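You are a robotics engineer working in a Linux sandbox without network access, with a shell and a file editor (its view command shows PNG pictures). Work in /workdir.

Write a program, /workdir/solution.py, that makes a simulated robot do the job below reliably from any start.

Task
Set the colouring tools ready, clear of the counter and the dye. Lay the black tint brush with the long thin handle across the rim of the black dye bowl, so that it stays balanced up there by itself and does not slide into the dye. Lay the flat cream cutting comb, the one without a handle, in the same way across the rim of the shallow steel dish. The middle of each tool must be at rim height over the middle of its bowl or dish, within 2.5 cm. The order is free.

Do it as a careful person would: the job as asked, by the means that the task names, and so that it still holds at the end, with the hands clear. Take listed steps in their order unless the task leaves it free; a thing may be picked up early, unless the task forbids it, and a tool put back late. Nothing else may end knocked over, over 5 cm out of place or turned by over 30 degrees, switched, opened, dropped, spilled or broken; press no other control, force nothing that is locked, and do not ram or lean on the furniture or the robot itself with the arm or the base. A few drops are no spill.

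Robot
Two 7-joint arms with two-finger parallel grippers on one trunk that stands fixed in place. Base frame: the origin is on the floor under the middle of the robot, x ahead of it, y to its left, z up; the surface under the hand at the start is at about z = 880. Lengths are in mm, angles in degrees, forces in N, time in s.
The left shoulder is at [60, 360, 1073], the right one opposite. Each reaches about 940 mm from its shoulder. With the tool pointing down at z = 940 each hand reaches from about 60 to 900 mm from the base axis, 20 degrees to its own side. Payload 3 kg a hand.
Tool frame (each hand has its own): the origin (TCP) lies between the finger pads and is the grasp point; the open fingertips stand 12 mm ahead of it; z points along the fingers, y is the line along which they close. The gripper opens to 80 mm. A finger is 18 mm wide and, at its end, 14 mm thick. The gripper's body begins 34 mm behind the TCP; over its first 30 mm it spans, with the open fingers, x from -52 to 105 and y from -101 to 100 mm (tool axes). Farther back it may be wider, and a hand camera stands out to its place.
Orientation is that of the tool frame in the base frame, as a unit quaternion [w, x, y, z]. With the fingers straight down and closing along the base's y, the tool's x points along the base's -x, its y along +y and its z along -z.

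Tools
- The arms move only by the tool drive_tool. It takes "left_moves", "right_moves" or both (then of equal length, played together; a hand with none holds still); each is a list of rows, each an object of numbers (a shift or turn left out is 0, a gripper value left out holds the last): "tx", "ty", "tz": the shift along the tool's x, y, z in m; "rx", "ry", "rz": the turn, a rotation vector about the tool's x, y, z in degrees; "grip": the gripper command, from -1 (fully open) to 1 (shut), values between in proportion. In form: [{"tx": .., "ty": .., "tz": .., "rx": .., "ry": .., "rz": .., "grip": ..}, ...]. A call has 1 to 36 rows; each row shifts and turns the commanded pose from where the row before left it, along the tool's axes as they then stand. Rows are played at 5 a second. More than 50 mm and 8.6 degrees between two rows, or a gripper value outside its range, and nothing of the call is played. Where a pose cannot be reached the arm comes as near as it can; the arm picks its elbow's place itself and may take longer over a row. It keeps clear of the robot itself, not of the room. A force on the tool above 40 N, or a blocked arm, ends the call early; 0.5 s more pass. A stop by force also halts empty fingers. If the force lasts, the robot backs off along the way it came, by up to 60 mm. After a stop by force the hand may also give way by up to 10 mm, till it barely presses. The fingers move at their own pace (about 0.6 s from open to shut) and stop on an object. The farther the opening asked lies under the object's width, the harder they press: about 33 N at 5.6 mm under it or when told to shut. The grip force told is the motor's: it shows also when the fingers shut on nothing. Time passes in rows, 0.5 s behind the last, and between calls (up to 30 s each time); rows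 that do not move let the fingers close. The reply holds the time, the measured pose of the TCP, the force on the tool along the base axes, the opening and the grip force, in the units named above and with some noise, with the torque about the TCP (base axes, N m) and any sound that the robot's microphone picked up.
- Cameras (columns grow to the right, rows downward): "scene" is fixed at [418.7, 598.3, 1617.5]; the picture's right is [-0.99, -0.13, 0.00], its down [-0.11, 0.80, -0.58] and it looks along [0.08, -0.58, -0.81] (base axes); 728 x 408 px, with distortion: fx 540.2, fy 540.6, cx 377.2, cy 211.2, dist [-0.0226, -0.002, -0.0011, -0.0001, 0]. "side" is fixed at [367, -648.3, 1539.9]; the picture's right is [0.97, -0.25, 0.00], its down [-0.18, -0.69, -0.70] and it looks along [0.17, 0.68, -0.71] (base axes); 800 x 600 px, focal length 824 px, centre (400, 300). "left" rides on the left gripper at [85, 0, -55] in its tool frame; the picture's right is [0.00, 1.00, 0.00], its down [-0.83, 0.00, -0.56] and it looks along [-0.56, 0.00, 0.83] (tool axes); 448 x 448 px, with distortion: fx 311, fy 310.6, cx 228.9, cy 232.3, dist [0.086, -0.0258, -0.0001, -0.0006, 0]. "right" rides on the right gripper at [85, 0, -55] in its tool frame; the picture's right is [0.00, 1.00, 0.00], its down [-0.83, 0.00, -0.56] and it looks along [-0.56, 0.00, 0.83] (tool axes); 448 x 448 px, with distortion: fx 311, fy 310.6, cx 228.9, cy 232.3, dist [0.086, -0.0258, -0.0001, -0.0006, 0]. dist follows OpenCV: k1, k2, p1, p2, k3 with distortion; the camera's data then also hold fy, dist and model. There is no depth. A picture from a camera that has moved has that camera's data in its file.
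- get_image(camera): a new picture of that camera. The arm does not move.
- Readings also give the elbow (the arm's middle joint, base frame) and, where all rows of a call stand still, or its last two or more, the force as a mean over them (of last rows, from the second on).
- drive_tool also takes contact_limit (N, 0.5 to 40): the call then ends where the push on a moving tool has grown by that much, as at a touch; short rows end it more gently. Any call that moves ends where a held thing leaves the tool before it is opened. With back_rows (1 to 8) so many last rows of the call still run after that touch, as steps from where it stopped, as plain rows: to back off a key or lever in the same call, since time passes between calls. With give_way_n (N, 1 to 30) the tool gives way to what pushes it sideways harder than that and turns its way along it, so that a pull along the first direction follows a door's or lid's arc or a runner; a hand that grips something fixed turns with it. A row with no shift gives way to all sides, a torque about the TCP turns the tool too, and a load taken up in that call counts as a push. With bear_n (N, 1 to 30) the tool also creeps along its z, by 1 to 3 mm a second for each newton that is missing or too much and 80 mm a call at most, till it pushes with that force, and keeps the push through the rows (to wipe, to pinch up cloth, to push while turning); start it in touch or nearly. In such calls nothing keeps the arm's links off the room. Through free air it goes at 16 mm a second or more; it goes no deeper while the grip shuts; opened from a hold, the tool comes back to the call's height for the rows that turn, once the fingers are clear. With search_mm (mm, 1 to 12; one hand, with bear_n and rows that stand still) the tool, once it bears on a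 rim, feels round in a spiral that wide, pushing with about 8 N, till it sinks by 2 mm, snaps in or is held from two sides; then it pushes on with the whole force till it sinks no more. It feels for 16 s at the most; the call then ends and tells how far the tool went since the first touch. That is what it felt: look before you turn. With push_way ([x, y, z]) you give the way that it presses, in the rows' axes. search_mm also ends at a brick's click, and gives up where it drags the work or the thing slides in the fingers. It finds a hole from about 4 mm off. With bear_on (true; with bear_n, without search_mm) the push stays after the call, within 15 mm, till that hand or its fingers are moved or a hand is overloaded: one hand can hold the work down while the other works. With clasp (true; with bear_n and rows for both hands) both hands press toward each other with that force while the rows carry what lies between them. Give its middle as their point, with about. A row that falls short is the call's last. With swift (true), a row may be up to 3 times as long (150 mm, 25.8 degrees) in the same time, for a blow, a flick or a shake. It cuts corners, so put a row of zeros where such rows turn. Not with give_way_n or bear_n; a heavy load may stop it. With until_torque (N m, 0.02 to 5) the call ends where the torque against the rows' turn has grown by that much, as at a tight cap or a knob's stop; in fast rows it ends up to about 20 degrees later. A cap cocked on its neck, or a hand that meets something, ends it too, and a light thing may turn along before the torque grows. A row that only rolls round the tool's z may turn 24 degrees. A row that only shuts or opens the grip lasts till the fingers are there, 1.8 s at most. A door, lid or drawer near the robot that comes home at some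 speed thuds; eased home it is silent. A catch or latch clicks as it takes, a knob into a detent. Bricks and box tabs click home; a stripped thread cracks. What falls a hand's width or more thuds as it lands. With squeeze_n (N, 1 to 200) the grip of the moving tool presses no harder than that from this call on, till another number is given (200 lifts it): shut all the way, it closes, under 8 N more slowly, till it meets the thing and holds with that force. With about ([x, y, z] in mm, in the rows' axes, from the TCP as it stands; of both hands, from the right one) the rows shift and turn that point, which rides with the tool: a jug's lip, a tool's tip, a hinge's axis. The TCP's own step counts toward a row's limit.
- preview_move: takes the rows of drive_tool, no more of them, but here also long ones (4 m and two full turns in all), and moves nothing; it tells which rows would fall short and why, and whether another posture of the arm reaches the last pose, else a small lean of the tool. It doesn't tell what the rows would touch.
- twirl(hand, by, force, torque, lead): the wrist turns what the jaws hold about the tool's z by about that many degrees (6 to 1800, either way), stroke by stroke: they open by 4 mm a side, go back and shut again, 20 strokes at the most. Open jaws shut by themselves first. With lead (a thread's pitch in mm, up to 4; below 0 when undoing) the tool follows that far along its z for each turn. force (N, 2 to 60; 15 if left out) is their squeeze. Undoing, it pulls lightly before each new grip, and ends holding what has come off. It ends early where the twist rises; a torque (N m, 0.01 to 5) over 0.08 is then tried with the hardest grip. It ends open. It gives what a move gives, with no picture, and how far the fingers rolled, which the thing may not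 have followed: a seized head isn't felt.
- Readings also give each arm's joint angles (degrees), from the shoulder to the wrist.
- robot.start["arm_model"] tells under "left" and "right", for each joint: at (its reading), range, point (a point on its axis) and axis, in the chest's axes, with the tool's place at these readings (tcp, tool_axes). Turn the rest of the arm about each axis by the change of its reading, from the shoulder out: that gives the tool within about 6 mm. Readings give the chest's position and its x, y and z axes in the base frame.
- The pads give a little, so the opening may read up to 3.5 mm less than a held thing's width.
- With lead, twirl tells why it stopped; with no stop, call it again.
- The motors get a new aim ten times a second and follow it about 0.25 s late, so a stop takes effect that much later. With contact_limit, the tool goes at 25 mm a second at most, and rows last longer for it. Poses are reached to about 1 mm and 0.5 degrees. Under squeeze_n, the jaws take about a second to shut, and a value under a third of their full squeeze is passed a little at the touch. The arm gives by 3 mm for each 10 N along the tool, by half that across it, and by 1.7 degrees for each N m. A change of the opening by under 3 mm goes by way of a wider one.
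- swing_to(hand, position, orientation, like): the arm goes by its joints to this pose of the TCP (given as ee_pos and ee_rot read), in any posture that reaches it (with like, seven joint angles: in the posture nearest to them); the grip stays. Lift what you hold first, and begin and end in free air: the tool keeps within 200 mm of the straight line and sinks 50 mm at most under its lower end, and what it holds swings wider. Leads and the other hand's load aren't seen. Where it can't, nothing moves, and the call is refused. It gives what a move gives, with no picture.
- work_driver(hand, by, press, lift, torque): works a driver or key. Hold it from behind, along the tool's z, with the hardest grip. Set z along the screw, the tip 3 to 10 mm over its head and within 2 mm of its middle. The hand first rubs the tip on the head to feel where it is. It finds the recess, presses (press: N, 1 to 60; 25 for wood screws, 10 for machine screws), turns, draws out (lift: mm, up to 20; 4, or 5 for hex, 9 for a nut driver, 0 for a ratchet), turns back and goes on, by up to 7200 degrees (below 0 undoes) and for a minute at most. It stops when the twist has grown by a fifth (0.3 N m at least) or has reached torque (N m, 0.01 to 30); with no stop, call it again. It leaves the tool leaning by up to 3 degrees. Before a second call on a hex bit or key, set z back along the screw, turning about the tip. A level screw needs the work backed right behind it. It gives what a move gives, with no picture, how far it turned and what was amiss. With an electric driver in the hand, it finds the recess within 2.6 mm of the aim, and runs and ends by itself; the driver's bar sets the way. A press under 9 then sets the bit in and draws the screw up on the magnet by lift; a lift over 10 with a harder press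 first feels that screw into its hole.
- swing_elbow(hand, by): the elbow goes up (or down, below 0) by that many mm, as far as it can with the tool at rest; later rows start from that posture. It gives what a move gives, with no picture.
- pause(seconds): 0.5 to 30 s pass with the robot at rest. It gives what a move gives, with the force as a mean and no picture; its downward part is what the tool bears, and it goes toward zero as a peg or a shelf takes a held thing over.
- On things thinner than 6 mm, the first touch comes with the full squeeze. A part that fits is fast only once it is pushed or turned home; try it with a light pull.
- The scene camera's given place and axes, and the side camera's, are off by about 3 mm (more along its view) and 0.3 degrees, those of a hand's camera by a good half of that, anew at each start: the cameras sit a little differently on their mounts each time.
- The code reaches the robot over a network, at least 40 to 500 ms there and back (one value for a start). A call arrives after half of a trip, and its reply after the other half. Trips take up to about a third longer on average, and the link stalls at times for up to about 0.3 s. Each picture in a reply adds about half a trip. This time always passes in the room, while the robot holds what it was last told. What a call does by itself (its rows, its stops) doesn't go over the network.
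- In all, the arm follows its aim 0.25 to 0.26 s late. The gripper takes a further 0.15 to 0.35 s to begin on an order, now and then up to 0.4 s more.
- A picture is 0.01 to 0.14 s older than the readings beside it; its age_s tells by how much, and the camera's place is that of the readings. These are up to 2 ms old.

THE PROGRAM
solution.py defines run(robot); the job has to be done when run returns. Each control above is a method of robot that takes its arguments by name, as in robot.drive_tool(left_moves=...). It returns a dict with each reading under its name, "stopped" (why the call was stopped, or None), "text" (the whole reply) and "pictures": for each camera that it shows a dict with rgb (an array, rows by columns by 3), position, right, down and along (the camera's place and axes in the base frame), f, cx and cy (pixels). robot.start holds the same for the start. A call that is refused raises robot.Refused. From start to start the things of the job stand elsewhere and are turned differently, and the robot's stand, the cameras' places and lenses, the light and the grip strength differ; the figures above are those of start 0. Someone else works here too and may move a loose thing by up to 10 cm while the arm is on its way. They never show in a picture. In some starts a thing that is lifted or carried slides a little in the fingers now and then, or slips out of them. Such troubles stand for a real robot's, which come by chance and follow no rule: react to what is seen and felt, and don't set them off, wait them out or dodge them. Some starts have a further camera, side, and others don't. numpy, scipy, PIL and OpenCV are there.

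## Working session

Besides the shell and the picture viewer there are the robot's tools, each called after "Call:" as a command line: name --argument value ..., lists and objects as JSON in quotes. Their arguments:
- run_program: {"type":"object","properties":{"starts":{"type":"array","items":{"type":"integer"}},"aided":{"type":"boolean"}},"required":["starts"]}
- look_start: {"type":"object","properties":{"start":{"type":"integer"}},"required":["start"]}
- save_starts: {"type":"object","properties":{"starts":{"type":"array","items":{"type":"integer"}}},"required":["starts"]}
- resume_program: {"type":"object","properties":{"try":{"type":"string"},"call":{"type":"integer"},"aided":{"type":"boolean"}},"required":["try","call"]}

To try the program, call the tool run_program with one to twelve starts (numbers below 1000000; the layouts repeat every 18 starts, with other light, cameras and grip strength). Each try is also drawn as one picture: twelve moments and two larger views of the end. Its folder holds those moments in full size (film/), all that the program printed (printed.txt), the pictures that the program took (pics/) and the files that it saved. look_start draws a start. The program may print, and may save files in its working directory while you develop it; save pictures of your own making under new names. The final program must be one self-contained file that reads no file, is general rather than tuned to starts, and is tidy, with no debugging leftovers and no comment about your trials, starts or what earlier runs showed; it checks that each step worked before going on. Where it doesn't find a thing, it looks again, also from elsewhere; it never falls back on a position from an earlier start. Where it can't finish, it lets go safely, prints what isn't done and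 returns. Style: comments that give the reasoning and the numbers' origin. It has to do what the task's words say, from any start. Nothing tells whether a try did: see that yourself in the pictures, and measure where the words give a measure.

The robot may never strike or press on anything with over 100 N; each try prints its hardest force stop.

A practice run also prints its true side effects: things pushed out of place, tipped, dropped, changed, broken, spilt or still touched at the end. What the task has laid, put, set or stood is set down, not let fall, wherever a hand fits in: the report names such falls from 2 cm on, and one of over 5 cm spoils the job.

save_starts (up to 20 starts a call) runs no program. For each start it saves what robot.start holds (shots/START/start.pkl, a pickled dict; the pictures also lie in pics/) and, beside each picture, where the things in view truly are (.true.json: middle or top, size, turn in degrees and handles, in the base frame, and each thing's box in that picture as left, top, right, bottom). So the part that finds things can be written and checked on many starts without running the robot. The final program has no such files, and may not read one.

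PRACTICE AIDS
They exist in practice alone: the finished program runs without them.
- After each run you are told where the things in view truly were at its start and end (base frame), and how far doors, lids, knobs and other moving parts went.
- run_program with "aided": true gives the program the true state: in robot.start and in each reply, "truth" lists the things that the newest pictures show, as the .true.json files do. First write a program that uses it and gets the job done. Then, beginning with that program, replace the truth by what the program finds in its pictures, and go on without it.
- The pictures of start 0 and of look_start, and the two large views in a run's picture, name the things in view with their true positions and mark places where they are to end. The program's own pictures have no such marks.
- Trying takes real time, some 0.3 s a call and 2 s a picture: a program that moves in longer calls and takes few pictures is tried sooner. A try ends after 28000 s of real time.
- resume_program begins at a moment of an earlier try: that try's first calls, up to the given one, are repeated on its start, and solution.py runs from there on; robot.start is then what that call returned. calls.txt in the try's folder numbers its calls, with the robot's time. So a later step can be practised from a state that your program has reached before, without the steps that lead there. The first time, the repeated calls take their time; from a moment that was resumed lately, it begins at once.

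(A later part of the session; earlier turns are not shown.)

```bash
cd /workdir; ls; ls dev runs; cat dev/build.sh; cat dev/p1_see.py
```

```text
__pycache__
dev
pics
runs
shots
solution.py
start0
summ.py
v
dev:
avg.py
base.py
build.sh
hm.py
log.py
p1_see.py
p2_room.py
p3_plan.py
p4_do.py
st.py
t1.py
t2.py
u.py
x1.py

runs:
002_start0
003_start18
003_start19
003_start20
003_start21
003_start22
003_start23
004_start18
004_start25
005_start18
cd /workdir; cat dev/p1_see.py dev/p2_room.py dev/p3_plan.py dev/p4_do.py > solution.py
[ "$1" = dev ] && cat dev/log.py >> solution.py
python3 -m py_compile solution.py
import numpy as np
import cv2
from scipy import ndimage, sparse
from scipy.sparse.csgraph import dijkstra
from scipy.spatial.transform import Rotation

COUNTER_Z = 880.0


def turn_z(deg):
    return Rotation.from_euler("z", deg, degrees=True).as_matrix()


def turn_y(deg):
    return Rotation.from_euler("y", deg, degrees=True).as_matrix()


def outline(corners, spacing=1.0):
    """Points along an anticlockwise polygon with their inward normals."""
    corners = np.array(corners, float)
    points, normals = [], []
    for a, b in zip(corners, np.roll(corners, -1, axis=0)):
        length = np.linalg.norm(b - a)
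        count = max(int(length / spacing), 1)
        points.append(a + np.outer((np.arange(count) + 0.5) / count, b - a))
        normals.append(np.tile([a[1] - b[1], b[0] - a[0]], (count, 1)) / length)
    return np.vstack(points), np.vstack(normals)


class Tool:
    round = False

    def __init__(self, name, length, profile, thickness, grips, colour, edge, period):
        self.name, self.thickness, self.colour, self.edge, self.period = name, thickness, np.array(colour), edge, period
        self.length, self.width, self.grips = length, 2 * max(w for _, w in profile), grips
        self.profile = np.array(profile, float)
        corners = [(u, -w) for u, w in profile] + [(u, w) for u, w in reversed(profile)]
        self.points, self.normals = outline(corners)
        self.normals = self.normals * (1 + 2 * np.abs(self.normals[:, :1]))
        self.level = thickness - 1

    def width_at(self, u):
        return 2 * np.interp(u, *self.profile.T)


class Vessel:
    round = True

    def __init__(self, name, radius, height):
        self.name, self.radius, self.height, self.level = name, radius, height, height
        a = np.radians(np.arange(360))
        self.points = radius * np.stack([np.cos(a), np.sin(a)], 1)
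        self.normals = np.stack([np.cos(2 * a), np.sin(2 * a)], 1)
        self.edge = 0.06


BRUSH = Tool("tint brush", 199, [(-99.5, 2), (20, 6), (50, 19), (70, 19)], 6, {60: 0.0, 5: 0.5, -15: 1.0, -35: 2.0}, (-1.5, 0, 0.5), 0.08, 360)
COMB = Tool("cutting comb", 185, [(-92.5, 14.5), (92.5, 14.5)], 4, {u: (u / 70) ** 2 for u in range(-75, 76, 15)}, (-1.5, 2.6, -1.0), 0.02, 180)
BOWL = Vessel("dye bowl", 60.5, 56)
DISH = Vessel("steel dish", 58.5, 31)


class Picture:
    def __init__(self, data, hand=None):
        self.data = data
        self.rgb = np.asarray(data["rgb"])
        self.log = np.log(self.rgb.astype(np.float32) + 10)
        self.position, self.right, self.down, self.along = (
            np.asarray(data[k], float) for k in ("position", "right", "down", "along"))
        self.free = np.zeros(self.rgb.shape[:2], np.uint8)
        self.free[2:-2, 2:-2] = 1
        if hand is not None:
            position, axes, opening = hand
            for side in (-1, 1):
                for inner, outer, z0, z1 in ((-2, 17, 14, -8), (4, 30, -6, -40)):
                    box = [(x, side * (opening / 2 + y), z) for x in (-12, 12) for y in (inner, outer) for z in (z0, z1)]
                    self.hide(position + np.array(box) @ axes.T)

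    def pixels(self, points):
        d = points - self.position
        depth = np.maximum(d @ self.along, 1e-3)
        x, y = d @ self.right / depth, d @ self.down / depth
        k1, k2, p1, p2, k3 = self.data.get("dist", np.zeros(5))
        r2 = np.minimum(x * x + y * y, 1.5)
        gain = 1 + r2 * (k1 + r2 * (k2 + r2 * k3))
        u = self.data["f"] * (x * gain + 2 * p1 * x * y * (r2 < 1.5) + p2 * (r2 + 2 * x * x * (r2 < 1.5))) + self.data["cx"]
        v = self.data.get("fy", self.data["f"]) * (y * gain + p1 * (r2 + 2 * y * y * (r2 < 1.5)) + 2 * p2 * x * y * (r2 < 1.5)) + self.data["cy"]
        return np.clip(np.stack([u, v], -1), -5000, 5000).astype(np.float32)

    def hide(self, points):
        cv2.fillConvexPoly(self.free, cv2.convexHull(np.round(self.pixels(points)).astype(np.int32)), 0)

    def covers(self, hulls, points):
        mask = np.zeros_like(self.free)
        for hull in hulls:
            cv2.fillConvexPoly(mask, cv2.convexHull(np.round(self.pixels(hull)).astype(np.int32)), 1)
        u, v = np.round(self.pixels(points)).astype(int).T
        return mask[np.clip(v, 0, mask.shape[0] - 1), np.clip(u, 0, mask.shape[1] - 1)] > 0

    def sample(self, image, points):
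        uv = self.pixels(points)
        return cv2.remap(image, uv, None, cv2.INTER_LINEAR), cv2.remap(self.free, uv, None, cv2.INTER_NEAREST)


def edge_field(pictures, thing, grid, step):
    total = np.zeros(grid.shape[:2] + (2,), np.float32)
    count = np.zeros(grid.shape[:2], np.float32)
    for picture in pictures:
        plan, free = picture.sample(picture.log, grid)
        free = cv2.erode(free, np.ones((5, 5), np.uint8))
        if not thing.round:
            plan = plan @ thing.colour.astype(np.float32)
        plan = cv2.GaussianBlur(plan, (0, 0), max(0.8, 0.9 / step))
        g0, g1 = (np.gradient(plan, axis=k) / min(step, 1.5) for k in (0, 1))
        if thing.round:
            field = np.dstack([(g0 * g0 - g1 * g1).mean(2), (2 * g0 * g1).mean(2)])
            field /= ((g0 * g0 + g1 * g1).mean(2) + thing.edge ** 2)[..., None]
        else:
            field = np.dstack([g0, g1]) / np.sqrt(g0 * g0 + g1 * g1 + thing.edge ** 2)[..., None]
        total += field * free[..., None]
        count += free
    return total / np.maximum(count, 1)[..., None], (count > 0).astype(np.float32)


def match(pictures, thing, origin, axes, span, angles, step, least_seen=0.6):
    reach = int(np.linalg.norm(thing.points, axis=1).max() / step) + 2
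    n = [int(s / step) for s in span]
    a, b = np.meshgrid(*(np.arange(-k - reach, k + reach + 1) * step for k in n), indexing="ij")
    field, seen = edge_field(pictures, thing, origin + a[..., None] * axes[:, 0] + b[..., None] * axes[:, 1], step)
    weights = np.linalg.norm(thing.normals, axis=1)
    best = np.full((2 * n[0] + 1, 2 * n[1] + 1), -1.0)
    best_angle = np.zeros_like(best)
    for angle in angles:
        turn = turn_z(angle)[:2, :2]
        cells = tuple((np.round(thing.points @ turn.T / step).astype(int) + reach).T)
        template = np.zeros((2 * reach + 1, 2 * reach + 1, 2), np.float32)
        mass = np.zeros(template.shape[:2], np.float32)
        np.add.at(template, cells, thing.normals @ turn.T / weights.sum())
        np.add.at(mass, cells, weights / weights.sum())
        score = cv2.matchTemplate(field, template, cv2.TM_CCORR) / np.maximum(cv2.matchTemplate(seen, mass, cv2.TM_CCORR), least_seen)
        best_angle[score > best] = angle
        best = np.maximum(best, score)
    peaks = np.argwhere(best == ndimage.maximum_filter(best, int(40 / step)))
    peaks = sorted(peaks, key=lambda ij: -best[tuple(ij)])[:5]
    return [(best[i, j], origin + axes[:, :2] @ [(i - n[0]) * step, (j - n[1]) * step], best_angle[i, j]) for i, j in peaks]
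```

```bash
cd /workdir; cat dev/p2_room.py dev/p3_plan.py
```

```text
UPWARD = 2.5


class Place:
    """Where a thing is: the middle of its underside (tools) or rim (vessels), and its heading."""

    def __init__(self, thing, position, heading=0.0, score=1.0):
        self.thing, self.position, self.heading, self.score = thing, np.array(position, float), heading, score

    def distance(self, points):
        """How far the points are from the thing, taken as a rounded prism down to the counter."""
        d = points - self.position.astype(np.float32)
        if self.thing.round:
            aside, above = np.hypot(d[..., 0], d[..., 1]) - self.thing.radius - 2, d[..., 2]
        else:
            u, v, above = np.moveaxis(d @ turn_z(self.heading).astype(np.float32), -1, 0)
            aside = np.hypot(np.maximum(np.abs(u) - self.thing.length / 2, 0), np.maximum(np.abs(v) - self.thing.width / 2, 0))
            above = above - self.thing.thickness - 2
        return np.hypot(np.maximum(aside, 0), UPWARD * np.maximum(above, 0))

    def hull(self, margin):
        if self.thing.round:
            ring = self.thing.points[::15] * (1 + margin / self.thing.radius)
            top = self.position[2]
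        else:
            half = np.array([self.thing.length, self.thing.width]) / 2 + margin
            ring = half * [(1, 1), (1, -1), (-1, -1), (-1, 1)] @ turn_z(self.heading)[:2, :2].T
            top = self.position[2] + self.thing.thickness
        return np.array([[*(self.position[:2] + p), z] for p in ring for z in (COUNTER_Z, top)])


def stereo_points(a, b):
    """The points that two pictures of one hand camera, side by side, both show."""
    if (b.position - a.position) @ a.right < 0:
        a, b = b, a
    base = np.linalg.norm(b.position - a.position)
    across = (b.position - a.position) / base
    along = a.along - across * (a.along @ across)
    along /= np.linalg.norm(along)
    rows, columns = a.free.shape
    f, most = a.data["f"], 128
    u, v = np.meshgrid(np.arange(-most, columns) - columns / 2, np.arange(rows) - rows / 2)
    rays = u[..., None] / f * across + v[..., None] / f * np.cross(along, across) + along
    (rgb_a, free_a), (rgb_b, free_b) = (p.sample(p.rgb, p.position + 100 * rays) for p in (a, b))
    matcher = cv2.StereoSGBM_create(0, most, 5, P1=600, P2=2400, disp12MaxDiff=1, uniquenessRatio=10,
                                    speckleWindowSize=100, speckleRange=1, mode=cv2.STEREO_SGBM_MODE_HH)
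    shift = matcher.compute(rgb_a, rgb_b) / 16.0
    partner = np.clip(np.round(np.arange(columns + most) - shift).astype(int), 0, columns + most - 1)
    good = (shift > 10) & (free_a > 0) & (np.take_along_axis(free_b, partner, 1) > 0)
    rays, shift = rays[good], shift[good]
    excess = shift - f * base * rays[:, 2] / (COUNTER_Z - a.position[2])
    if np.any(np.abs(excess) < 3):
        shift = shift - np.median(excess[np.abs(excess) < 3])
    return a.position + rays * (f * base / shift)[:, None]


class Room:
    CELL = 4.0
    CORNER = np.array([300.0, -680.0, COUNTER_Z])
    SHAPE = (200, 340, 32)

    def __init__(self, pairs):
        self.clouds = [(a, b, stereo_points(a, b)) for a, b in pairs]
        self.places = {}
        votes = sum(np.isfinite(self.tops(cloud[np.abs(cloud[:, 2] - COUNTER_Z) < 5])) for _, _, cloud in self.clouds)
        level = ndimage.binary_opening(votes >= 2, iterations=3)
        counter = np.zeros(self.SHAPE[:2], np.uint8)
        if level.any():
            cv2.fillConvexPoly(counter, cv2.convexHull(cv2.findNonZero(level.astype(np.uint8))), 1)
        self.inland = ndimage.distance_transform_edt(counter) * self.CELL
        self.map_clutter()

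    def cells(self, points):
        size = points.shape[-1]
        index = np.floor((points - self.CORNER[:size].astype(np.float32)) / self.CELL).astype(np.int32)
        return tuple(np.clip(index[..., k], 0, self.SHAPE[k] - 1) for k in range(size))

    def tops(self, cloud):
        top = np.full(self.SHAPE[:2], -np.inf)
        np.maximum.at(top, self.cells(cloud[:, :2]), cloud[:, 2] - COUNTER_Z)
        return ndimage.maximum_filter(top, 3)

    def map_clutter(self):
        tops = []
        for a, b, cloud in self.clouds:
            keep = np.ones(len(cloud), bool)
            for picture in (a, b):
                keep &= ~picture.covers([place.hull(10) for place in self.places.values()], cloud)
            for place in self.places.values():
                if place.thing.round:
                    keep &= place.distance(cloud) > 35 * (cloud[:, 2] < place.position[2] + 10) - 1
            tops.append(self.tops(cloud[keep]))
        self.height = np.sort(tops, axis=0)[-2]
        tall = ndimage.binary_opening(self.height > 60)
        tall = np.maximum.accumulate(tall, axis=0)
        tall = ndimage.minimum_filter1d(ndimage.maximum_filter1d(tall, 15, axis=1), 15, axis=1)
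        self.top = np.where(tall, np.inf, np.where(ndimage.binary_opening(self.height > 8), self.height + 8, -np.inf))
        solid = self.top[..., None] > np.arange(self.SHAPE[2]) * self.CELL
        self.gap = (ndimage.distance_transform_edt(~solid, (1, 1, UPWARD)) * self.CELL).astype(np.float32)

    def clearance(self, points, ignore=()):
        gap = self.gap[self.cells(points)]
        for thing, place in self.places.items():
            if thing not in ignore:
                gap = np.minimum(gap, place.distance(points))
        return gap


def hand_axes(yaw, tilt):
    return turn_z(yaw) @ np.diag([-1.0, 1.0, -1.0]) @ turn_y(tilt)


def box_points(x, y, z, spacing=17):
    ticks = [np.linspace(lo, hi, int(np.ceil((hi - lo) / spacing)) + 1) for lo, hi in (x, y, z)]
    grid = np.stack(np.meshgrid(*ticks, indexing="ij"), -1)
    inner = np.zeros(grid.shape[:3], bool)
    inner[1:-1, 1:-1, 1:] = True
    return grid[~inner]


def hand_points(opening):
    tip, root = opening / 2 + 15, opening / 2 + 27
    boxes = [((-10, 10), (-tip, tip), (11, 12)), ((-11, 11), (-root, root), (-20, -19)),
             ((-19, 19), (-102, 102), (-108, -34)), ((-32, 32), (-45, 45), (-50, -49)),
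             ((-52, -32), (-17, 17), (-82, -46)), ((73, 107), (-14, 14), (-85, -52)),
             ((-75, -30), (30, 75), (-150, -113))]
    points = [box_points(*box, spacing=25 if box[2][0] < -100 else 17) for box in boxes]
    points.append(box_points((-19, 19), (-102, 102), (-35, -34), 13))
    a = np.radians(np.arange(0, 360, 30))
    points += [np.stack([46 * np.cos(a), 46 * np.sin(a), 0 * a + z], 1) for z in (-110, -200, -285)]
    return np.vstack(points)


class Carrier:
    """A hand and what it holds, as one rigid body that moves level: a state is (x, y, z, yaw) of its origin."""

    def __init__(self, arm, tilt, opening, tcp=(0, 0, 0), load=None):
        self.arm, self.tilt, self.tcp = arm, tilt, np.array(tcp, float)
        self.axes = hand_axes(0, tilt)
        self.points = self.tcp + hand_points(opening) @ self.axes.T
        if load is not None:
            self.points = np.vstack([self.points, load])

    def carried(self, states, points):
        states, points = np.asarray(states, np.float32), np.asarray(points, np.float32)
        c, s = np.cos(np.radians(states[:, 3:])), np.sin(np.radians(states[:, 3:]))
        x, y, z = points.T
        return np.stack([c * x - s * y, s * x + c * y, 0 * c + z], -1) + states[:, None, :3]

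    def pose(self, state):
        return np.r_[self.carried([state], [self.tcp])[0, 0], state[3], self.tilt]

    def wrist(self, states):
        tcp, back = np.moveaxis(self.carried(states, [self.tcp, self.tcp - 207 * self.axes[:, 2]]), 1, 0)
        axis, out = (tcp - back) / 207, back - self.arm.shoulder
        out = out - axis * np.sum(out * axis, 1, keepdims=True)
        return back - 88 * out / np.linalg.norm(out, axis=1, keepdims=True)

    def strain(self, states):
        reach = self.wrist(states) - self.arm.shoulder
        stretch = np.linalg.norm(reach, axis=1)
        roll = self.arm.side * (np.asarray(states)[:, 3] - np.degrees(np.arctan2(reach[:, 1], reach[:, 0])))
        spare = np.minimum(roll + 209, 119 - roll)
        cost = (np.maximum(stretch - 670, 0) / 25) ** 2 + (np.maximum(25 - spare, 0) / 15) ** 2
        return np.where((stretch < 708) & (stretch > 300) & (spare > 6), cost, np.inf)

    def clearance(self, room, states, ignore):
        wrist = self.wrist(states)
        forearm = wrist[:, None] + (self.arm.shoulder - wrist)[:, None] * np.array([0, 0.15, 0.3])[:, None]
        return np.minimum(room.clearance(self.carried(states, self.points), ignore).min(1),
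                          room.gap[room.cells(forearm)].min(1) - 85)

    def cost(self, room, states, ignore=()):
        states = np.asarray(states, float)
        cost = self.strain(states)
        for chunk in np.array_split(np.flatnonzero(np.isfinite(cost)), len(states) // 1000 + 1):
            if len(chunk):
                gap = self.clearance(room, states[chunk], ignore)
                cost[chunk] += np.where(gap > 5, (np.maximum(35 - gap, 0) / 12) ** 2, np.inf)
        return cost


class Grip:
    """A way to hold a tool: where along it, which way round, and how the hand leans."""

    def __init__(self, arm, tool, site, flip, tilt):
        self.arm, self.tool, self.site, self.flip, self.tilt = arm, tool, site, flip, tilt
        self.width = tool.width_at(site)
        self.opening = self.width + 24
        lean = np.radians(tilt)
        self.tcp = turn_z(flip) @ [site, 0, 0] + [12 * np.sin(lean), 0, 12 * np.cos(lean) + 9 * abs(np.sin(lean))]

    def carrier(self, loaded):
        load = box_points((-self.tool.length / 2, self.tool.length / 2), (-self.tool.width / 2, self.tool.width / 2), (0, 1))
        return Carrier(self.arm, self.tilt, self.opening, self.tcp, load if loaded else None)

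    def states_at(self, place):
        return np.array([[*place.position, (place.heading + self.flip) % 360 + k] for k in (-360, 0)])

    def best_pick(self, room, place):
        states = self.states_at(place)
        costs = self.carrier(False).cost(room, states, (self.tool,))
        return costs.min(), states[costs.argmin()]

    def best_lay(self, room, spots, ignore, yaw_now):
        states = np.array([[*spot, yaw] for spot in spots for yaw in range(-250, 251, 5)], float)
        carrier = self.carrier(True)
        costs = carrier.strain(states + [0, 0, RETREAT, 0]) + np.abs(states[:, 3] - yaw_now) / 200
        near = np.isfinite(costs)
        costs[near] += carrier.cost(room, states[near], ignore)
        return costs.min(), states[costs.argmin()]


RETREAT = 50


def plan_grips(room, arms, tool, spots, ignore):
    plans = []
    for arm in arms:
        for site, awkward in tool.grips.items():
            for flip in (0, 180):
                for tilt in (-20, -10, 0, 10, 20):
                    grip = Grip(arm, tool, site, flip, tilt)
                    cost, pick = grip.best_pick(room, room.places[tool])
                    if np.isfinite(cost):
                        lay_cost, lay = grip.best_lay(room, spots, ignore, pick[3])
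                        plans.append((cost + lay_cost + awkward + (tilt / 14) ** 2, grip, pick, lay))
    return sorted((plan for plan in plans if np.isfinite(plan[0])), key=lambda plan: plan[0])


def plan_path(room, carrier, start, goal, ignore=(), over_counter=False):
    """States from start to goal at the goal's height that keep clear of everything, or None."""
    start, goal = np.r_[start[:2], goal[2], start[3]], np.array(goal, float)

    def costs(states):
        cost = carrier.cost(room, states, ignore)
        if over_counter:
            cost += (np.maximum(60 - room.inland[room.cells(states[:, :2])], 0) / 15) ** 2
        return cost

    def length(step):
        return np.linalg.norm(step * [1, 1, 1, 1.5], axis=-1)

    def leg_cost(a, b):
        count = int(length(b - a) / 8) + 1
        return length(b - a) * (1 + costs(a + np.outer((np.arange(count) + 1) / count, b - a)).mean())

    if leg_cost(start, goal) <= length(goal - start) * (1.2 + costs(np.array([start, goal])).max()) < np.inf:
        return [start, goal]
    ticks = []
    for k, step, room_around in ((0, 20, 160), (1, 20, 100), (3, 15, 45)):
        low, high = sorted((start[k], goal[k]))
        ticks.append(np.unique(np.r_[low - np.arange(0, room_around + 1, step), high + np.arange(0, room_around + 1, step),
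                                     np.linspace(low, high, int((high - low) / step) + 2)]))
    x, y, yaw = np.meshgrid(*ticks, indexing="ij")
    states = np.stack([x, y, 0 * x + goal[2], yaw], -1).reshape(-1, 4)
    cost = costs(states)
    first, last = (np.argmin(length(states - end)) for end in (start, goal))
    cost[first] = min(cost[first], 10)
    index = np.arange(len(states)).reshape(x.shape)
    padded = np.pad(index, 1, constant_values=-1)
    a = np.tile(index.ravel(), 27)
    b = np.concatenate([padded[i:i + x.shape[0], j:j + x.shape[1], k:k + x.shape[2]].ravel() for i, j, k in np.ndindex(3, 3, 3)])
    keep = (b > a) & np.isfinite(cost[a] + cost[b])
    a, b = a[keep], b[keep]
    graph = sparse.csr_matrix((length(states[a] - states[b]) * (1 + (cost[a] + cost[b]) / 2) + 1e-6, (a, b)), (len(states),) * 2)
    total, previous = dijkstra(graph, directed=False, indices=last, return_predecessors=True)
    if not np.isfinite(total[first]):
        return None
    nodes = [first]
    while nodes[-1] != last:
        nodes.append(previous[nodes[-1]])
    path, at = [start], 0
    while at < len(nodes) - 1:
        at = next((k for k in range(len(nodes) - 1, at + 1, -1)
                   if leg_cost(states[nodes[at]], states[nodes[k]]) <= 1.03 * (total[nodes[at]] - total[nodes[k]])), at + 1)
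        path.append(states[nodes[at]])
    return path
```

```bash
cd /workdir; cat dev/p4_do.py dev/log.py dev/u.py dev/t1.py dev/t2.py
```

```text
class Setback(Exception):
    """A step did not work; the job goes on from a fresh look."""


class Arm:
    def __init__(self, robot, name):
        self.robot, self.name, self.side = robot, name, 1 if name == "left" else -1
        self.shoulder = np.add(robot.start["chest position"], robot.start["arm_model"][name]["point"][0])
        self.aim = np.zeros(5)
        self.read(robot.start)
        self.aim = self.pose()

    def read(self, reply):
        w, x, y, z = reply[self.name + "_ee_rot"]
        self.position = np.array(reply[self.name + "_ee_pos"], float)
        self.axes = Rotation.from_quat([x, y, z, w]).as_matrix()
        self.opening = reply[self.name + "_grip_width"]

    def pose(self):
        yaw = np.degrees(np.arctan2(-self.axes[0, 1], self.axes[1, 1]))
        yaw += 360 * np.round((self.aim[3] - yaw) / 360)
        return np.r_[self.position, yaw, np.degrees(np.arcsin(self.axes[2, 0]))]

    def rows_to(self, poses, step):
        rows = []
        for pose in poses:
            pose = np.array(pose, float)
            change = pose - self.aim
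            count = int(max(np.linalg.norm(change[:3]) / step, np.linalg.norm(change[3:]) / 6)) + 1
            for _ in range(count):
                axes = hand_axes(*self.aim[3:])
                self.aim = self.aim + change / count
                shift = axes.T @ change[:3] / count / 1000
                turn = Rotation.from_matrix(axes.T @ hand_axes(*self.aim[3:])).as_rotvec(degrees=True)
                rows.append(dict(zip(("tx", "ty", "tz", "rx", "ry", "rz"), map(float, (*shift, *turn)))))
        return rows

    def play(self, rows, **options):
        for first in range(0, len(rows), 36):
            reply = self.robot.drive_tool(**{self.name + "_moves": rows[first:first + 36]}, **options)
            self.read(reply)
            if reply["stopped"]:
                self.aim = self.pose()
                return reply["stopped"]
        return None

    def move(self, *poses, step=30, opening=None):
        rows = self.rows_to(poses, step)
        if opening is not None:
            rows[0]["grip"] = float(1 - opening / 40)
        for _ in range(3):
            stopped = self.play(rows)
            if stopped:
                raise Setback(f"the {self.name} arm was stopped: {stopped}")
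            off = Rotation.from_matrix(self.axes.T @ hand_axes(*self.aim[3:])).as_rotvec(degrees=True)
            miss = self.aim[:3] - self.position
            if np.linalg.norm(miss) < 4 and np.linalg.norm(off) < 1.5:
                return
            if np.linalg.norm(miss) > 25 or np.linalg.norm(off) > 8:
                break
            rows = [dict(zip(("tx", "ty", "tz", "rx", "ry", "rz"), map(float, (*self.axes.T @ miss / 1000, *off))))]
        self.aim = self.pose()
        raise Setback(f"the {self.name} arm fell short")

    def raised(self, by):
        return self.aim + [0, 0, by, 0, 0]

    def set_opening(self, opening):
        self.play([{"grip": float(1 - opening / 40)}, {}])

    def look(self):
        data = self.robot.get_image(camera=self.name)["pictures"][self.name]
        return Picture(data, (self.position, self.axes, self.opening))


JOBS = ((COMB, DISH), (BRUSH, BOWL))
SURVEY_Z = 1210
GLIDE_Z = COUNTER_Z + 130


def locate(pictures, thing, near, span, base_z, heading=None):
    """The best matches for a thing that stands on the height base_z, within span of near."""
    origin = np.r_[near[:2], base_z + thing.level]
    if thing.round:
        angles = [0]
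    else:
        angles = np.arange(0, thing.period, 2.5) if heading is None else heading + np.arange(-10, 11, 2.5)
    places = []
    for _, position, angle in match(pictures, thing, origin, np.eye(3), span, angles, 2.0):
        fine = [0] if thing.round else angle + np.arange(-2, 2.1, 0.5)
        score, position, angle = match(pictures, thing, position, np.eye(3), (5, 5), fine, 0.7)[0]
        places.append(Place(thing, np.r_[position[:2], origin[2] if thing.round else base_z], angle, score))
    return sorted(places, key=lambda place: -place.score)


class Job:
    def __init__(self, robot):
        self.robot = robot
        self.arms = [Arm(robot, "left"), Arm(robot, "right")]
        self.room = None

    def move_both(self, poses):
        rows = [arm.rows_to([pose], 35) for arm, pose in zip(self.arms, poses)]
        count = max(map(len, rows))
        reply = self.robot.drive_tool(**{arm.name + "_moves": r + [{}] * (count - len(r)) for arm, r in zip(self.arms, rows)})
        for arm in self.arms:
            arm.read(reply)
            if reply["stopped"]:
                arm.aim = arm.pose()
        if reply["stopped"]:
            raise Setback(f"the arms were stopped: {reply['stopped']}")

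    def survey(self, x=550):
        self.move_both([np.r_[arm.aim[:2], SURVEY_Z, arm.aim[3:]] for arm in self.arms])
        rows = [[], []]
        for k in range(6):
            self.move_both([(x, 380 - 70 * k, SURVEY_Z, 0, 5), (x, -30 - 70 * k, SURVEY_Z, 0, 5)])
            for arm, row in zip(self.arms, rows):
                row.append(arm.look())
        self.move_both([(480, 400 * arm.side, SURVEY_Z, 0, 0) for arm in self.arms])
        pictures = rows[0] + rows[1]
        room = Room([pair for row in rows for pair in zip(row, row[1:])])
        for thing in (BOWL, DISH, BRUSH, COMB):
            found = locate(pictures, thing, (720, 0), (320, 520), COUNTER_Z)
            found = [p for p in found if room.inland[room.cells(p.position[:2])] > 15]
            if thing.round:
                found = [p for p in found if all(np.linalg.norm((p.position - q.position)[:2]) > 100 for q in room.places.values())]
            else:
                vessel = dict(JOBS)[thing]
                if vessel in room.places:
                    rim = room.places[vessel].position
                    found += locate(pictures, thing, rim, (60, 60), rim[2])[:1]
            found.sort(key=lambda place: -place.score)
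            print("survey", thing.name, [(np.round(p.position), p.heading, round(p.score, 2)) for p in found[:3]])
            if found and found[0].score > (0.28 if thing.round else 0.4):
                room.places[thing] = found[0]
        room.map_clutter()
        self.room = room

    def offset(self, tool, vessel):
        return np.linalg.norm(self.room.places[tool].position - self.room.places[vessel].position)

    def glide(self, arm, goal):
        """Bring the empty hand to a pose above the low things, round the tall ones."""
        low = min(arm.aim[2], goal[2])
        carrier = Carrier(arm, goal[4], arm.opening)
        path = plan_path(self.room, carrier, arm.aim[:4], np.r_[goal[:2], low, goal[3]])
        if path is None:
            raise Setback(f"no clear way for the {arm.name} hand")
        along = np.r_[0, np.cumsum(np.linalg.norm(np.diff(path, axis=0), axis=1) + 1e-6)]
        share = along / along[-1]
        arm.move(*[(s[0], s[1], arm.aim[2] + t * (goal[2] - arm.aim[2]), s[3], goal[4]) for s, t in zip(path[1:], share[1:])])

    def park(self, arm):
        self.glide(arm, (480, 400 * arm.side, SURVEY_Z, 0, 0))

    def pick(self, grip, state):
        arm, tool, room = grip.arm, grip.tool, self.room
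        carrier = grip.carrier(False)
        arm.set_opening(grip.opening)
        self.glide(arm, carrier.pose(state + [0, 0, 110, 0]))
        for height in (110, 45, 14):
            arm.move(carrier.pose(state + [0, 0, height, 0]))
            old = room.places[tool]
            new = locate([arm.look()], tool, old.position, (20, 20), old.position[2], old.heading)[0]
            print("look", height, np.round(new.position, 1), new.heading, round(new.score, 2))
            if new.score < 0.4:
                raise Setback(f"the {tool.name} is no longer where it was")
            room.places[tool] = new
            state = np.r_[new.position, state[3] + new.heading - old.heading]
        arm.move(carrier.pose(state + [0, 0, 7, 0]), step=10)
        stopped = arm.play(arm.rows_to([carrier.pose(state - [0, 0, 6, 0])], 1.5), contact_limit=4)
        print("touch", stopped, arm.position[2] - grip.tcp[2])
        arm.play([{}, {}, {}, {"grip": 1}, {}, {}], bear_n=3, push_way=[float(v) for v in -arm.axes[2]])
        arm.aim = arm.pose()
        print("shut", arm.opening, arm.position[2] - grip.tcp[2])
        grip.tcp[2] = arm.position[2] - state[2]
        if abs(arm.opening - grip.width) > 5:
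            raise Setback(f"the fingers did not close on the {tool.name}")
        return state

    def lay(self, grip, state, goal, vessel):
        arm, tool, room = grip.arm, grip.tool, self.room
        carrier = grip.carrier(True)
        above = goal + [0, 0, 20, 0]
        path = plan_path(room, carrier, state, above, (tool, vessel), True)
        arm.move(carrier.pose(state + [0, 0, 15, 0]), step=8)
        arm.look()
        arm.move(*[carrier.pose(s) for s in path], step=20)
        picture = arm.look()
        new = locate([picture], vessel, goal, (30, 30), COUNTER_Z)[0]
        print("vessel", np.round(new.position, 1), round(new.score, 2), arm.opening)
        arm.move(carrier.pose(goal + [0, 0, 6, 0]), step=8)
        arm.look()
        stopped = arm.play(arm.rows_to([carrier.pose(goal)], 0.6), contact_limit=1.5)
        print("lowered", stopped, arm.position[2] - grip.tcp[2])
        arm.look()
        arm.set_opening(grip.width + 14)
        arm.move(arm.raised(RETREAT), step=12)
        arm.look()
        room.places[tool] = Place(tool, goal[:3], goal[3] - grip.flip)

    def transfer(self, tool, vessel):
        plans = plan_grips(self.room, self.arms, tool, [self.room.places[vessel].position], (tool, vessel))
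        if not plans:
            raise Setback(f"no clear grip on the {tool.name}")
        cost, grip, pick, lay = plans[0]
        print("plan", round(cost, 1), grip.arm.name, grip.site, grip.flip, grip.tilt, pick, lay)
        try:
            self.lay(grip, self.pick(grip, pick), lay, vessel)
        except Setback as setback:
            print(setback)
            grip.arm.set_opening(grip.opening)
            grip.arm.move(grip.arm.raised(max(COUNTER_Z + 90 - grip.arm.aim[2], 0)))
        self.park(grip.arm)

    def run(self):
        for _ in range(5):
            self.survey()
            todo = [job for job in JOBS if all(t in self.room.places for t in job) and self.offset(*job) > 18]
            if not todo:
                return
            self.transfer(*todo[0])


def run(robot):
    Job(robot).run()


# ---- development logging ----
import pickle, builtins, traceback, time
_L = []; _T = open("log.txt", "w")
def print(*a):
    _T.write(" ".join(str(x) for x in a).replace("array", "").replace("np.float64", "").replace("np.float32", "") + "\n"); _T.flush()
class _Proxy:
    def __init__(s, r): s.r = r; s.start = r.start; s.Refused = r.Refused; s.n = 0; s.truth = {}; s.t = 0
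    def __getattr__(s, name):
        def call(**k):
            rep = getattr(s.r, name)(**k); s.n += 1; s.t = rep.get("time", s.t)
            _L.append((s.n, name, k, dict(rep)))
            if name == "drive_tool":
                h = [h for h in ("left", "right") if h + "_moves" in k]
                if len(h) == 1 or rep["stopped"]:
                    h = h[0]
                    extra = [l for l in rep["text"].split("\n") if not l.startswith(("left", "right", "chest", "time", "stop"))]
                    print(f"   #{s.n} t{s.t} {h} n{len(k[h+'_moves'])}", rep[h + "_ee_pos"], "F", rep[h + "_ft_force"], "w", rep[h + "_grip_width"], rep[h + "_grasp_force"], "q7", rep[h + "_joint angles"][6], (rep["stopped"] or "").split("; the comm")[0].replace("the force on the tool changed by as much as was asked", "TOUCH")[:90], extra or "")
            for t in rep.get("truth", []):
                if t["name"] in ("lid", "handled comb") or "size" not in t: continue
                v = np.array(t["centre"] + [t["yaw"], t["tilt"]])
                if t["name"] in s.truth and np.abs(s.truth[t["name"]] - v).max() > 2.5: print(f"   TRUTH #{s.n}", t["name"], v)
                elif t["name"] in s.truth: continue
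                s.truth[t["name"]] = v
            return rep
        return call
_run = run
def run(robot):
    t = time.time()
    try: _run(_Proxy(robot))
    except Exception: print(traceback.format_exc()); raise
    finally: pickle.dump((dict(robot.start), _L), open("log.pkl", "wb")); print("real time", time.time() - t)
import numpy as np, cv2, pickle, json, glob
def project(cam,P):
    d=np.asarray(P,float)-cam['position']; z=d@cam['along']; x=d@cam['right']/z; y=d@cam['down']/z
    k=cam.get('dist',np.zeros(5)); r2=x*x+y*y; g=1+k[0]*r2+k[1]*r2*r2+k[4]*r2**3
    xd=x*g+2*k[2]*x*y+k[3]*(r2+2*x*x); yd=y*g+k[2]*(r2+2*y*y)+2*k[3]*x*y
    return np.stack([cam['f']*xd+cam['cx'],cam.get('fy',cam['f'])*yd+cam['cy']],-1)
def survey(d):
    L=pickle.load(open(d+'/log.pkl','rb'))
    V={'left':[],'right':[]}; T={}
    for tag,c,r in L:
        if tag=='survey':
            V[c].append(r['pictures'][c])
            for t in r.get('truth',[]): T[t['name']+('' if t['name'] not in('lid','handled comb') else str(t['centre'][1]))]=t
    return V,T
def tile(ims,n):
    h=max(i.shape[0] for i in ims); w=max(i.shape[1] for i in ims)
    o=[]
    for i in ims:
        if i.ndim==2: i=np.dstack([i]*3)
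        o.append(cv2.copyMakeBorder(i.astype('u1'),0,h-i.shape[0],0,w-i.shape[1],0))
    while len(o)%n: o.append(np.zeros_like(o[0]))
    return np.vstack([np.hstack(o[i:i+n]) for i in range(0,len(o),n)])
def show(ims,n,name='v/z.png'): cv2.imwrite('/workdir/'+name,tile(ims,n)[...,::-1])
def calls(d): return pickle.load(open(d+'/log.pkl','rb'))[1]
def pic(L,n):
    e=[e for e in L if e[0]==n][0]; return e[3]['pictures'][e[2]['camera']]
import sys,time; sys.path.insert(0,'dev')
from u import survey,glob
from p1_see import *
def mk(d,w=80):
    # hand pose from the camera pose
    y=d['right']; x=-0.827*d['down']-0.5621*d['along']; z=np.cross(x,y); R=np.stack([x,y,z],1)
    return Picture(d,(d['position']-R@[85,0,-55],R,w))
NAMES={'tint brush':BRUSH,'cutting comb':COMB,'tint bowl':BOWL,'coin dish':DISH}
if __name__=='__main__':
  for d in sorted(glob.glob('runs/003_*')):
    V,T=survey(d); P=[mk(p) for c in V for p in V[c]]
    for n,th in NAMES.items():
        t=time.time()
        r=match(P,th,np.array([700,0,880.+th.level]),np.eye(3),(320,520),[0] if th.round else np.arange(0,th.period,2.5),2.0)
        s,p,a=r[0]
        r2=match(P,th,p,np.eye(3),(6,6),[0] if th.round else a+np.arange(-3,3.1,.5),.7)[0]
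        print(d[-2:],n,'%.2f'%s,np.round(p[:2]-T[n]['centre'][:2]),'fine %.2f'%r2[0],np.round(r2[1][:2]-T[n]['centre'][:2],1),r2[2],'next',[(round(float(x[0]),2),int(x[1][0]),int(x[1][1])) for x in r[1:3]],'%.1fs'%(time.time()-t))
import sys,time; sys.path.insert(0,'dev')
from u import survey,glob,show,json
exec(''.join(open(f'dev/{f}.py').read() for f in('p1_see','p2_room','p3_plan')))
def mk(d,w=80):
    y=d['right']; x=-0.827*d['down']-0.5621*d['along']; z=np.cross(x,y); R=np.stack([x,y,z],1)
    return Picture(d,(d['position']-R@[85,0,-55],R,w))
NAMES={'tint brush':BRUSH,'cutting comb':COMB,'tint bowl':BOWL,'coin dish':DISH}
class A:
    def __init__(s,side): s.side=side; s.shoulder=np.array([60,360.*side,1073]); s.name='left' if side>0 else 'right'
arms=[A(1),A(-1)]
def draw(room):
    z=cv2.applyColorMap(np.clip(room.top*3,0,255).astype('u1'),cv2.COLORMAP_TURBO)[...,::-1].copy(); z[room.top<0]=255; z[(room.top<0)&(room.inland>0)]=220
    z=cv2.resize(z,None,fx=2,fy=2,interpolation=cv2.INTER_NEAREST)
    for p in room.places.values(): cv2.polylines(z,[cv2.convexHull(((p.hull(0)[:,:2]-room.CORNER[:2])/2)[:,::-1].astype('i4'))],True,(0,0,0))
    return z
def dots(z,room,P,c):
    for p in ((P.reshape(-1,3)[:,:2]-room.CORNER[:2])/2).astype(int):
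        if 0<=p[0]<z.shape[0] and 0<=p[1]<z.shape[1]: z[p[0],p[1]]=c
if __name__=='__main__':
  out=[]
  # rooms by stand shift
  rooms={}
  for d in sorted(glob.glob('runs/003_*')):
    V,T=survey(d); P={c:[mk(p) for p in V[c]] for c in V}
    t=time.time(); room=Room([p for c in P for p in zip(P[c],P[c][1:])])
    for n,th in NAMES.items(): room.places[th]=Place(th,[*T[n]['centre'][:2],880+(th.height if th.round else 0)],T[n]['yaw'])
    room.map_clutter(); rooms[d[-2:]]=(room,np.array(T['tint bowl']['centre'][:2]))
  print('room',time.time()-t)
  for s in [int(a) for a in sys.argv[1:]]:
    T={t['name']:t for f in glob.glob(f'shots/{s}/pics/*.true.json') for t in json.load(open(f))['things']}
    room,b0=rooms['20']; sh=np.array(T['tint bowl']['centre'][:2])-b0
    room.CORNER=Room.CORNER+[*sh,0]
    for n,th in NAMES.items(): room.places[th]=Place(th,[*T[n]['centre'][:2],880+(th.height if th.round else 0)],T[n]['yaw'])
    z=draw(room)
    for tool,ves in((COMB,DISH),(BRUSH,BOWL)):
        t=time.time(); pl=plan_grips(room,arms,tool,[room.places[ves].position],(tool,ves)); t1=time.time()
        if not pl: print(s,tool.name,'NONE'); continue
        c,g,pick,lay=pl[0]; car=g.carrier(True)
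        path=plan_path(room,car,pick,lay+[0,0,20,0],(tool,ves),True)
        print(s,tool.name,len(pl),'cost %.1f'%c,g.arm.name,g.site,g.flip,g.tilt,'yaw',pick[3],lay[3],'clr %.0f %.0f'%(g.carrier(False).clearance(room,pick[None],(tool,))[0],car.clearance(room,lay[None],(tool,ves))[0]),'stretch %.0f'%np.linalg.norm(car.wrist(lay[None])-g.arm.shoulder),None if path is None else len(path),'%.1f %.1f s'%(t1-t,time.time()-t1))
        dots(z,room,car.carried([pick],car.points),(0,0,255)); dots(z,room,car.carried([lay],car.points),(0,150,0))
        if path:
            for a,b in zip(path,path[1:]): dots(z,room,np.linspace(a,b,80)[:,:3],(255,0,255))
            for a in path[1:-1]: dots(z,room,car.carried([a],car.points),(255,120,255))
        room.places[tool]=Place(tool,lay[:3],lay[3]-g.flip)
    cv2.putText(z,str(s),(5,25),0,.8,(0,0,0),2); out.append(z[:,40:-40])
  show(out[:9],3)
```

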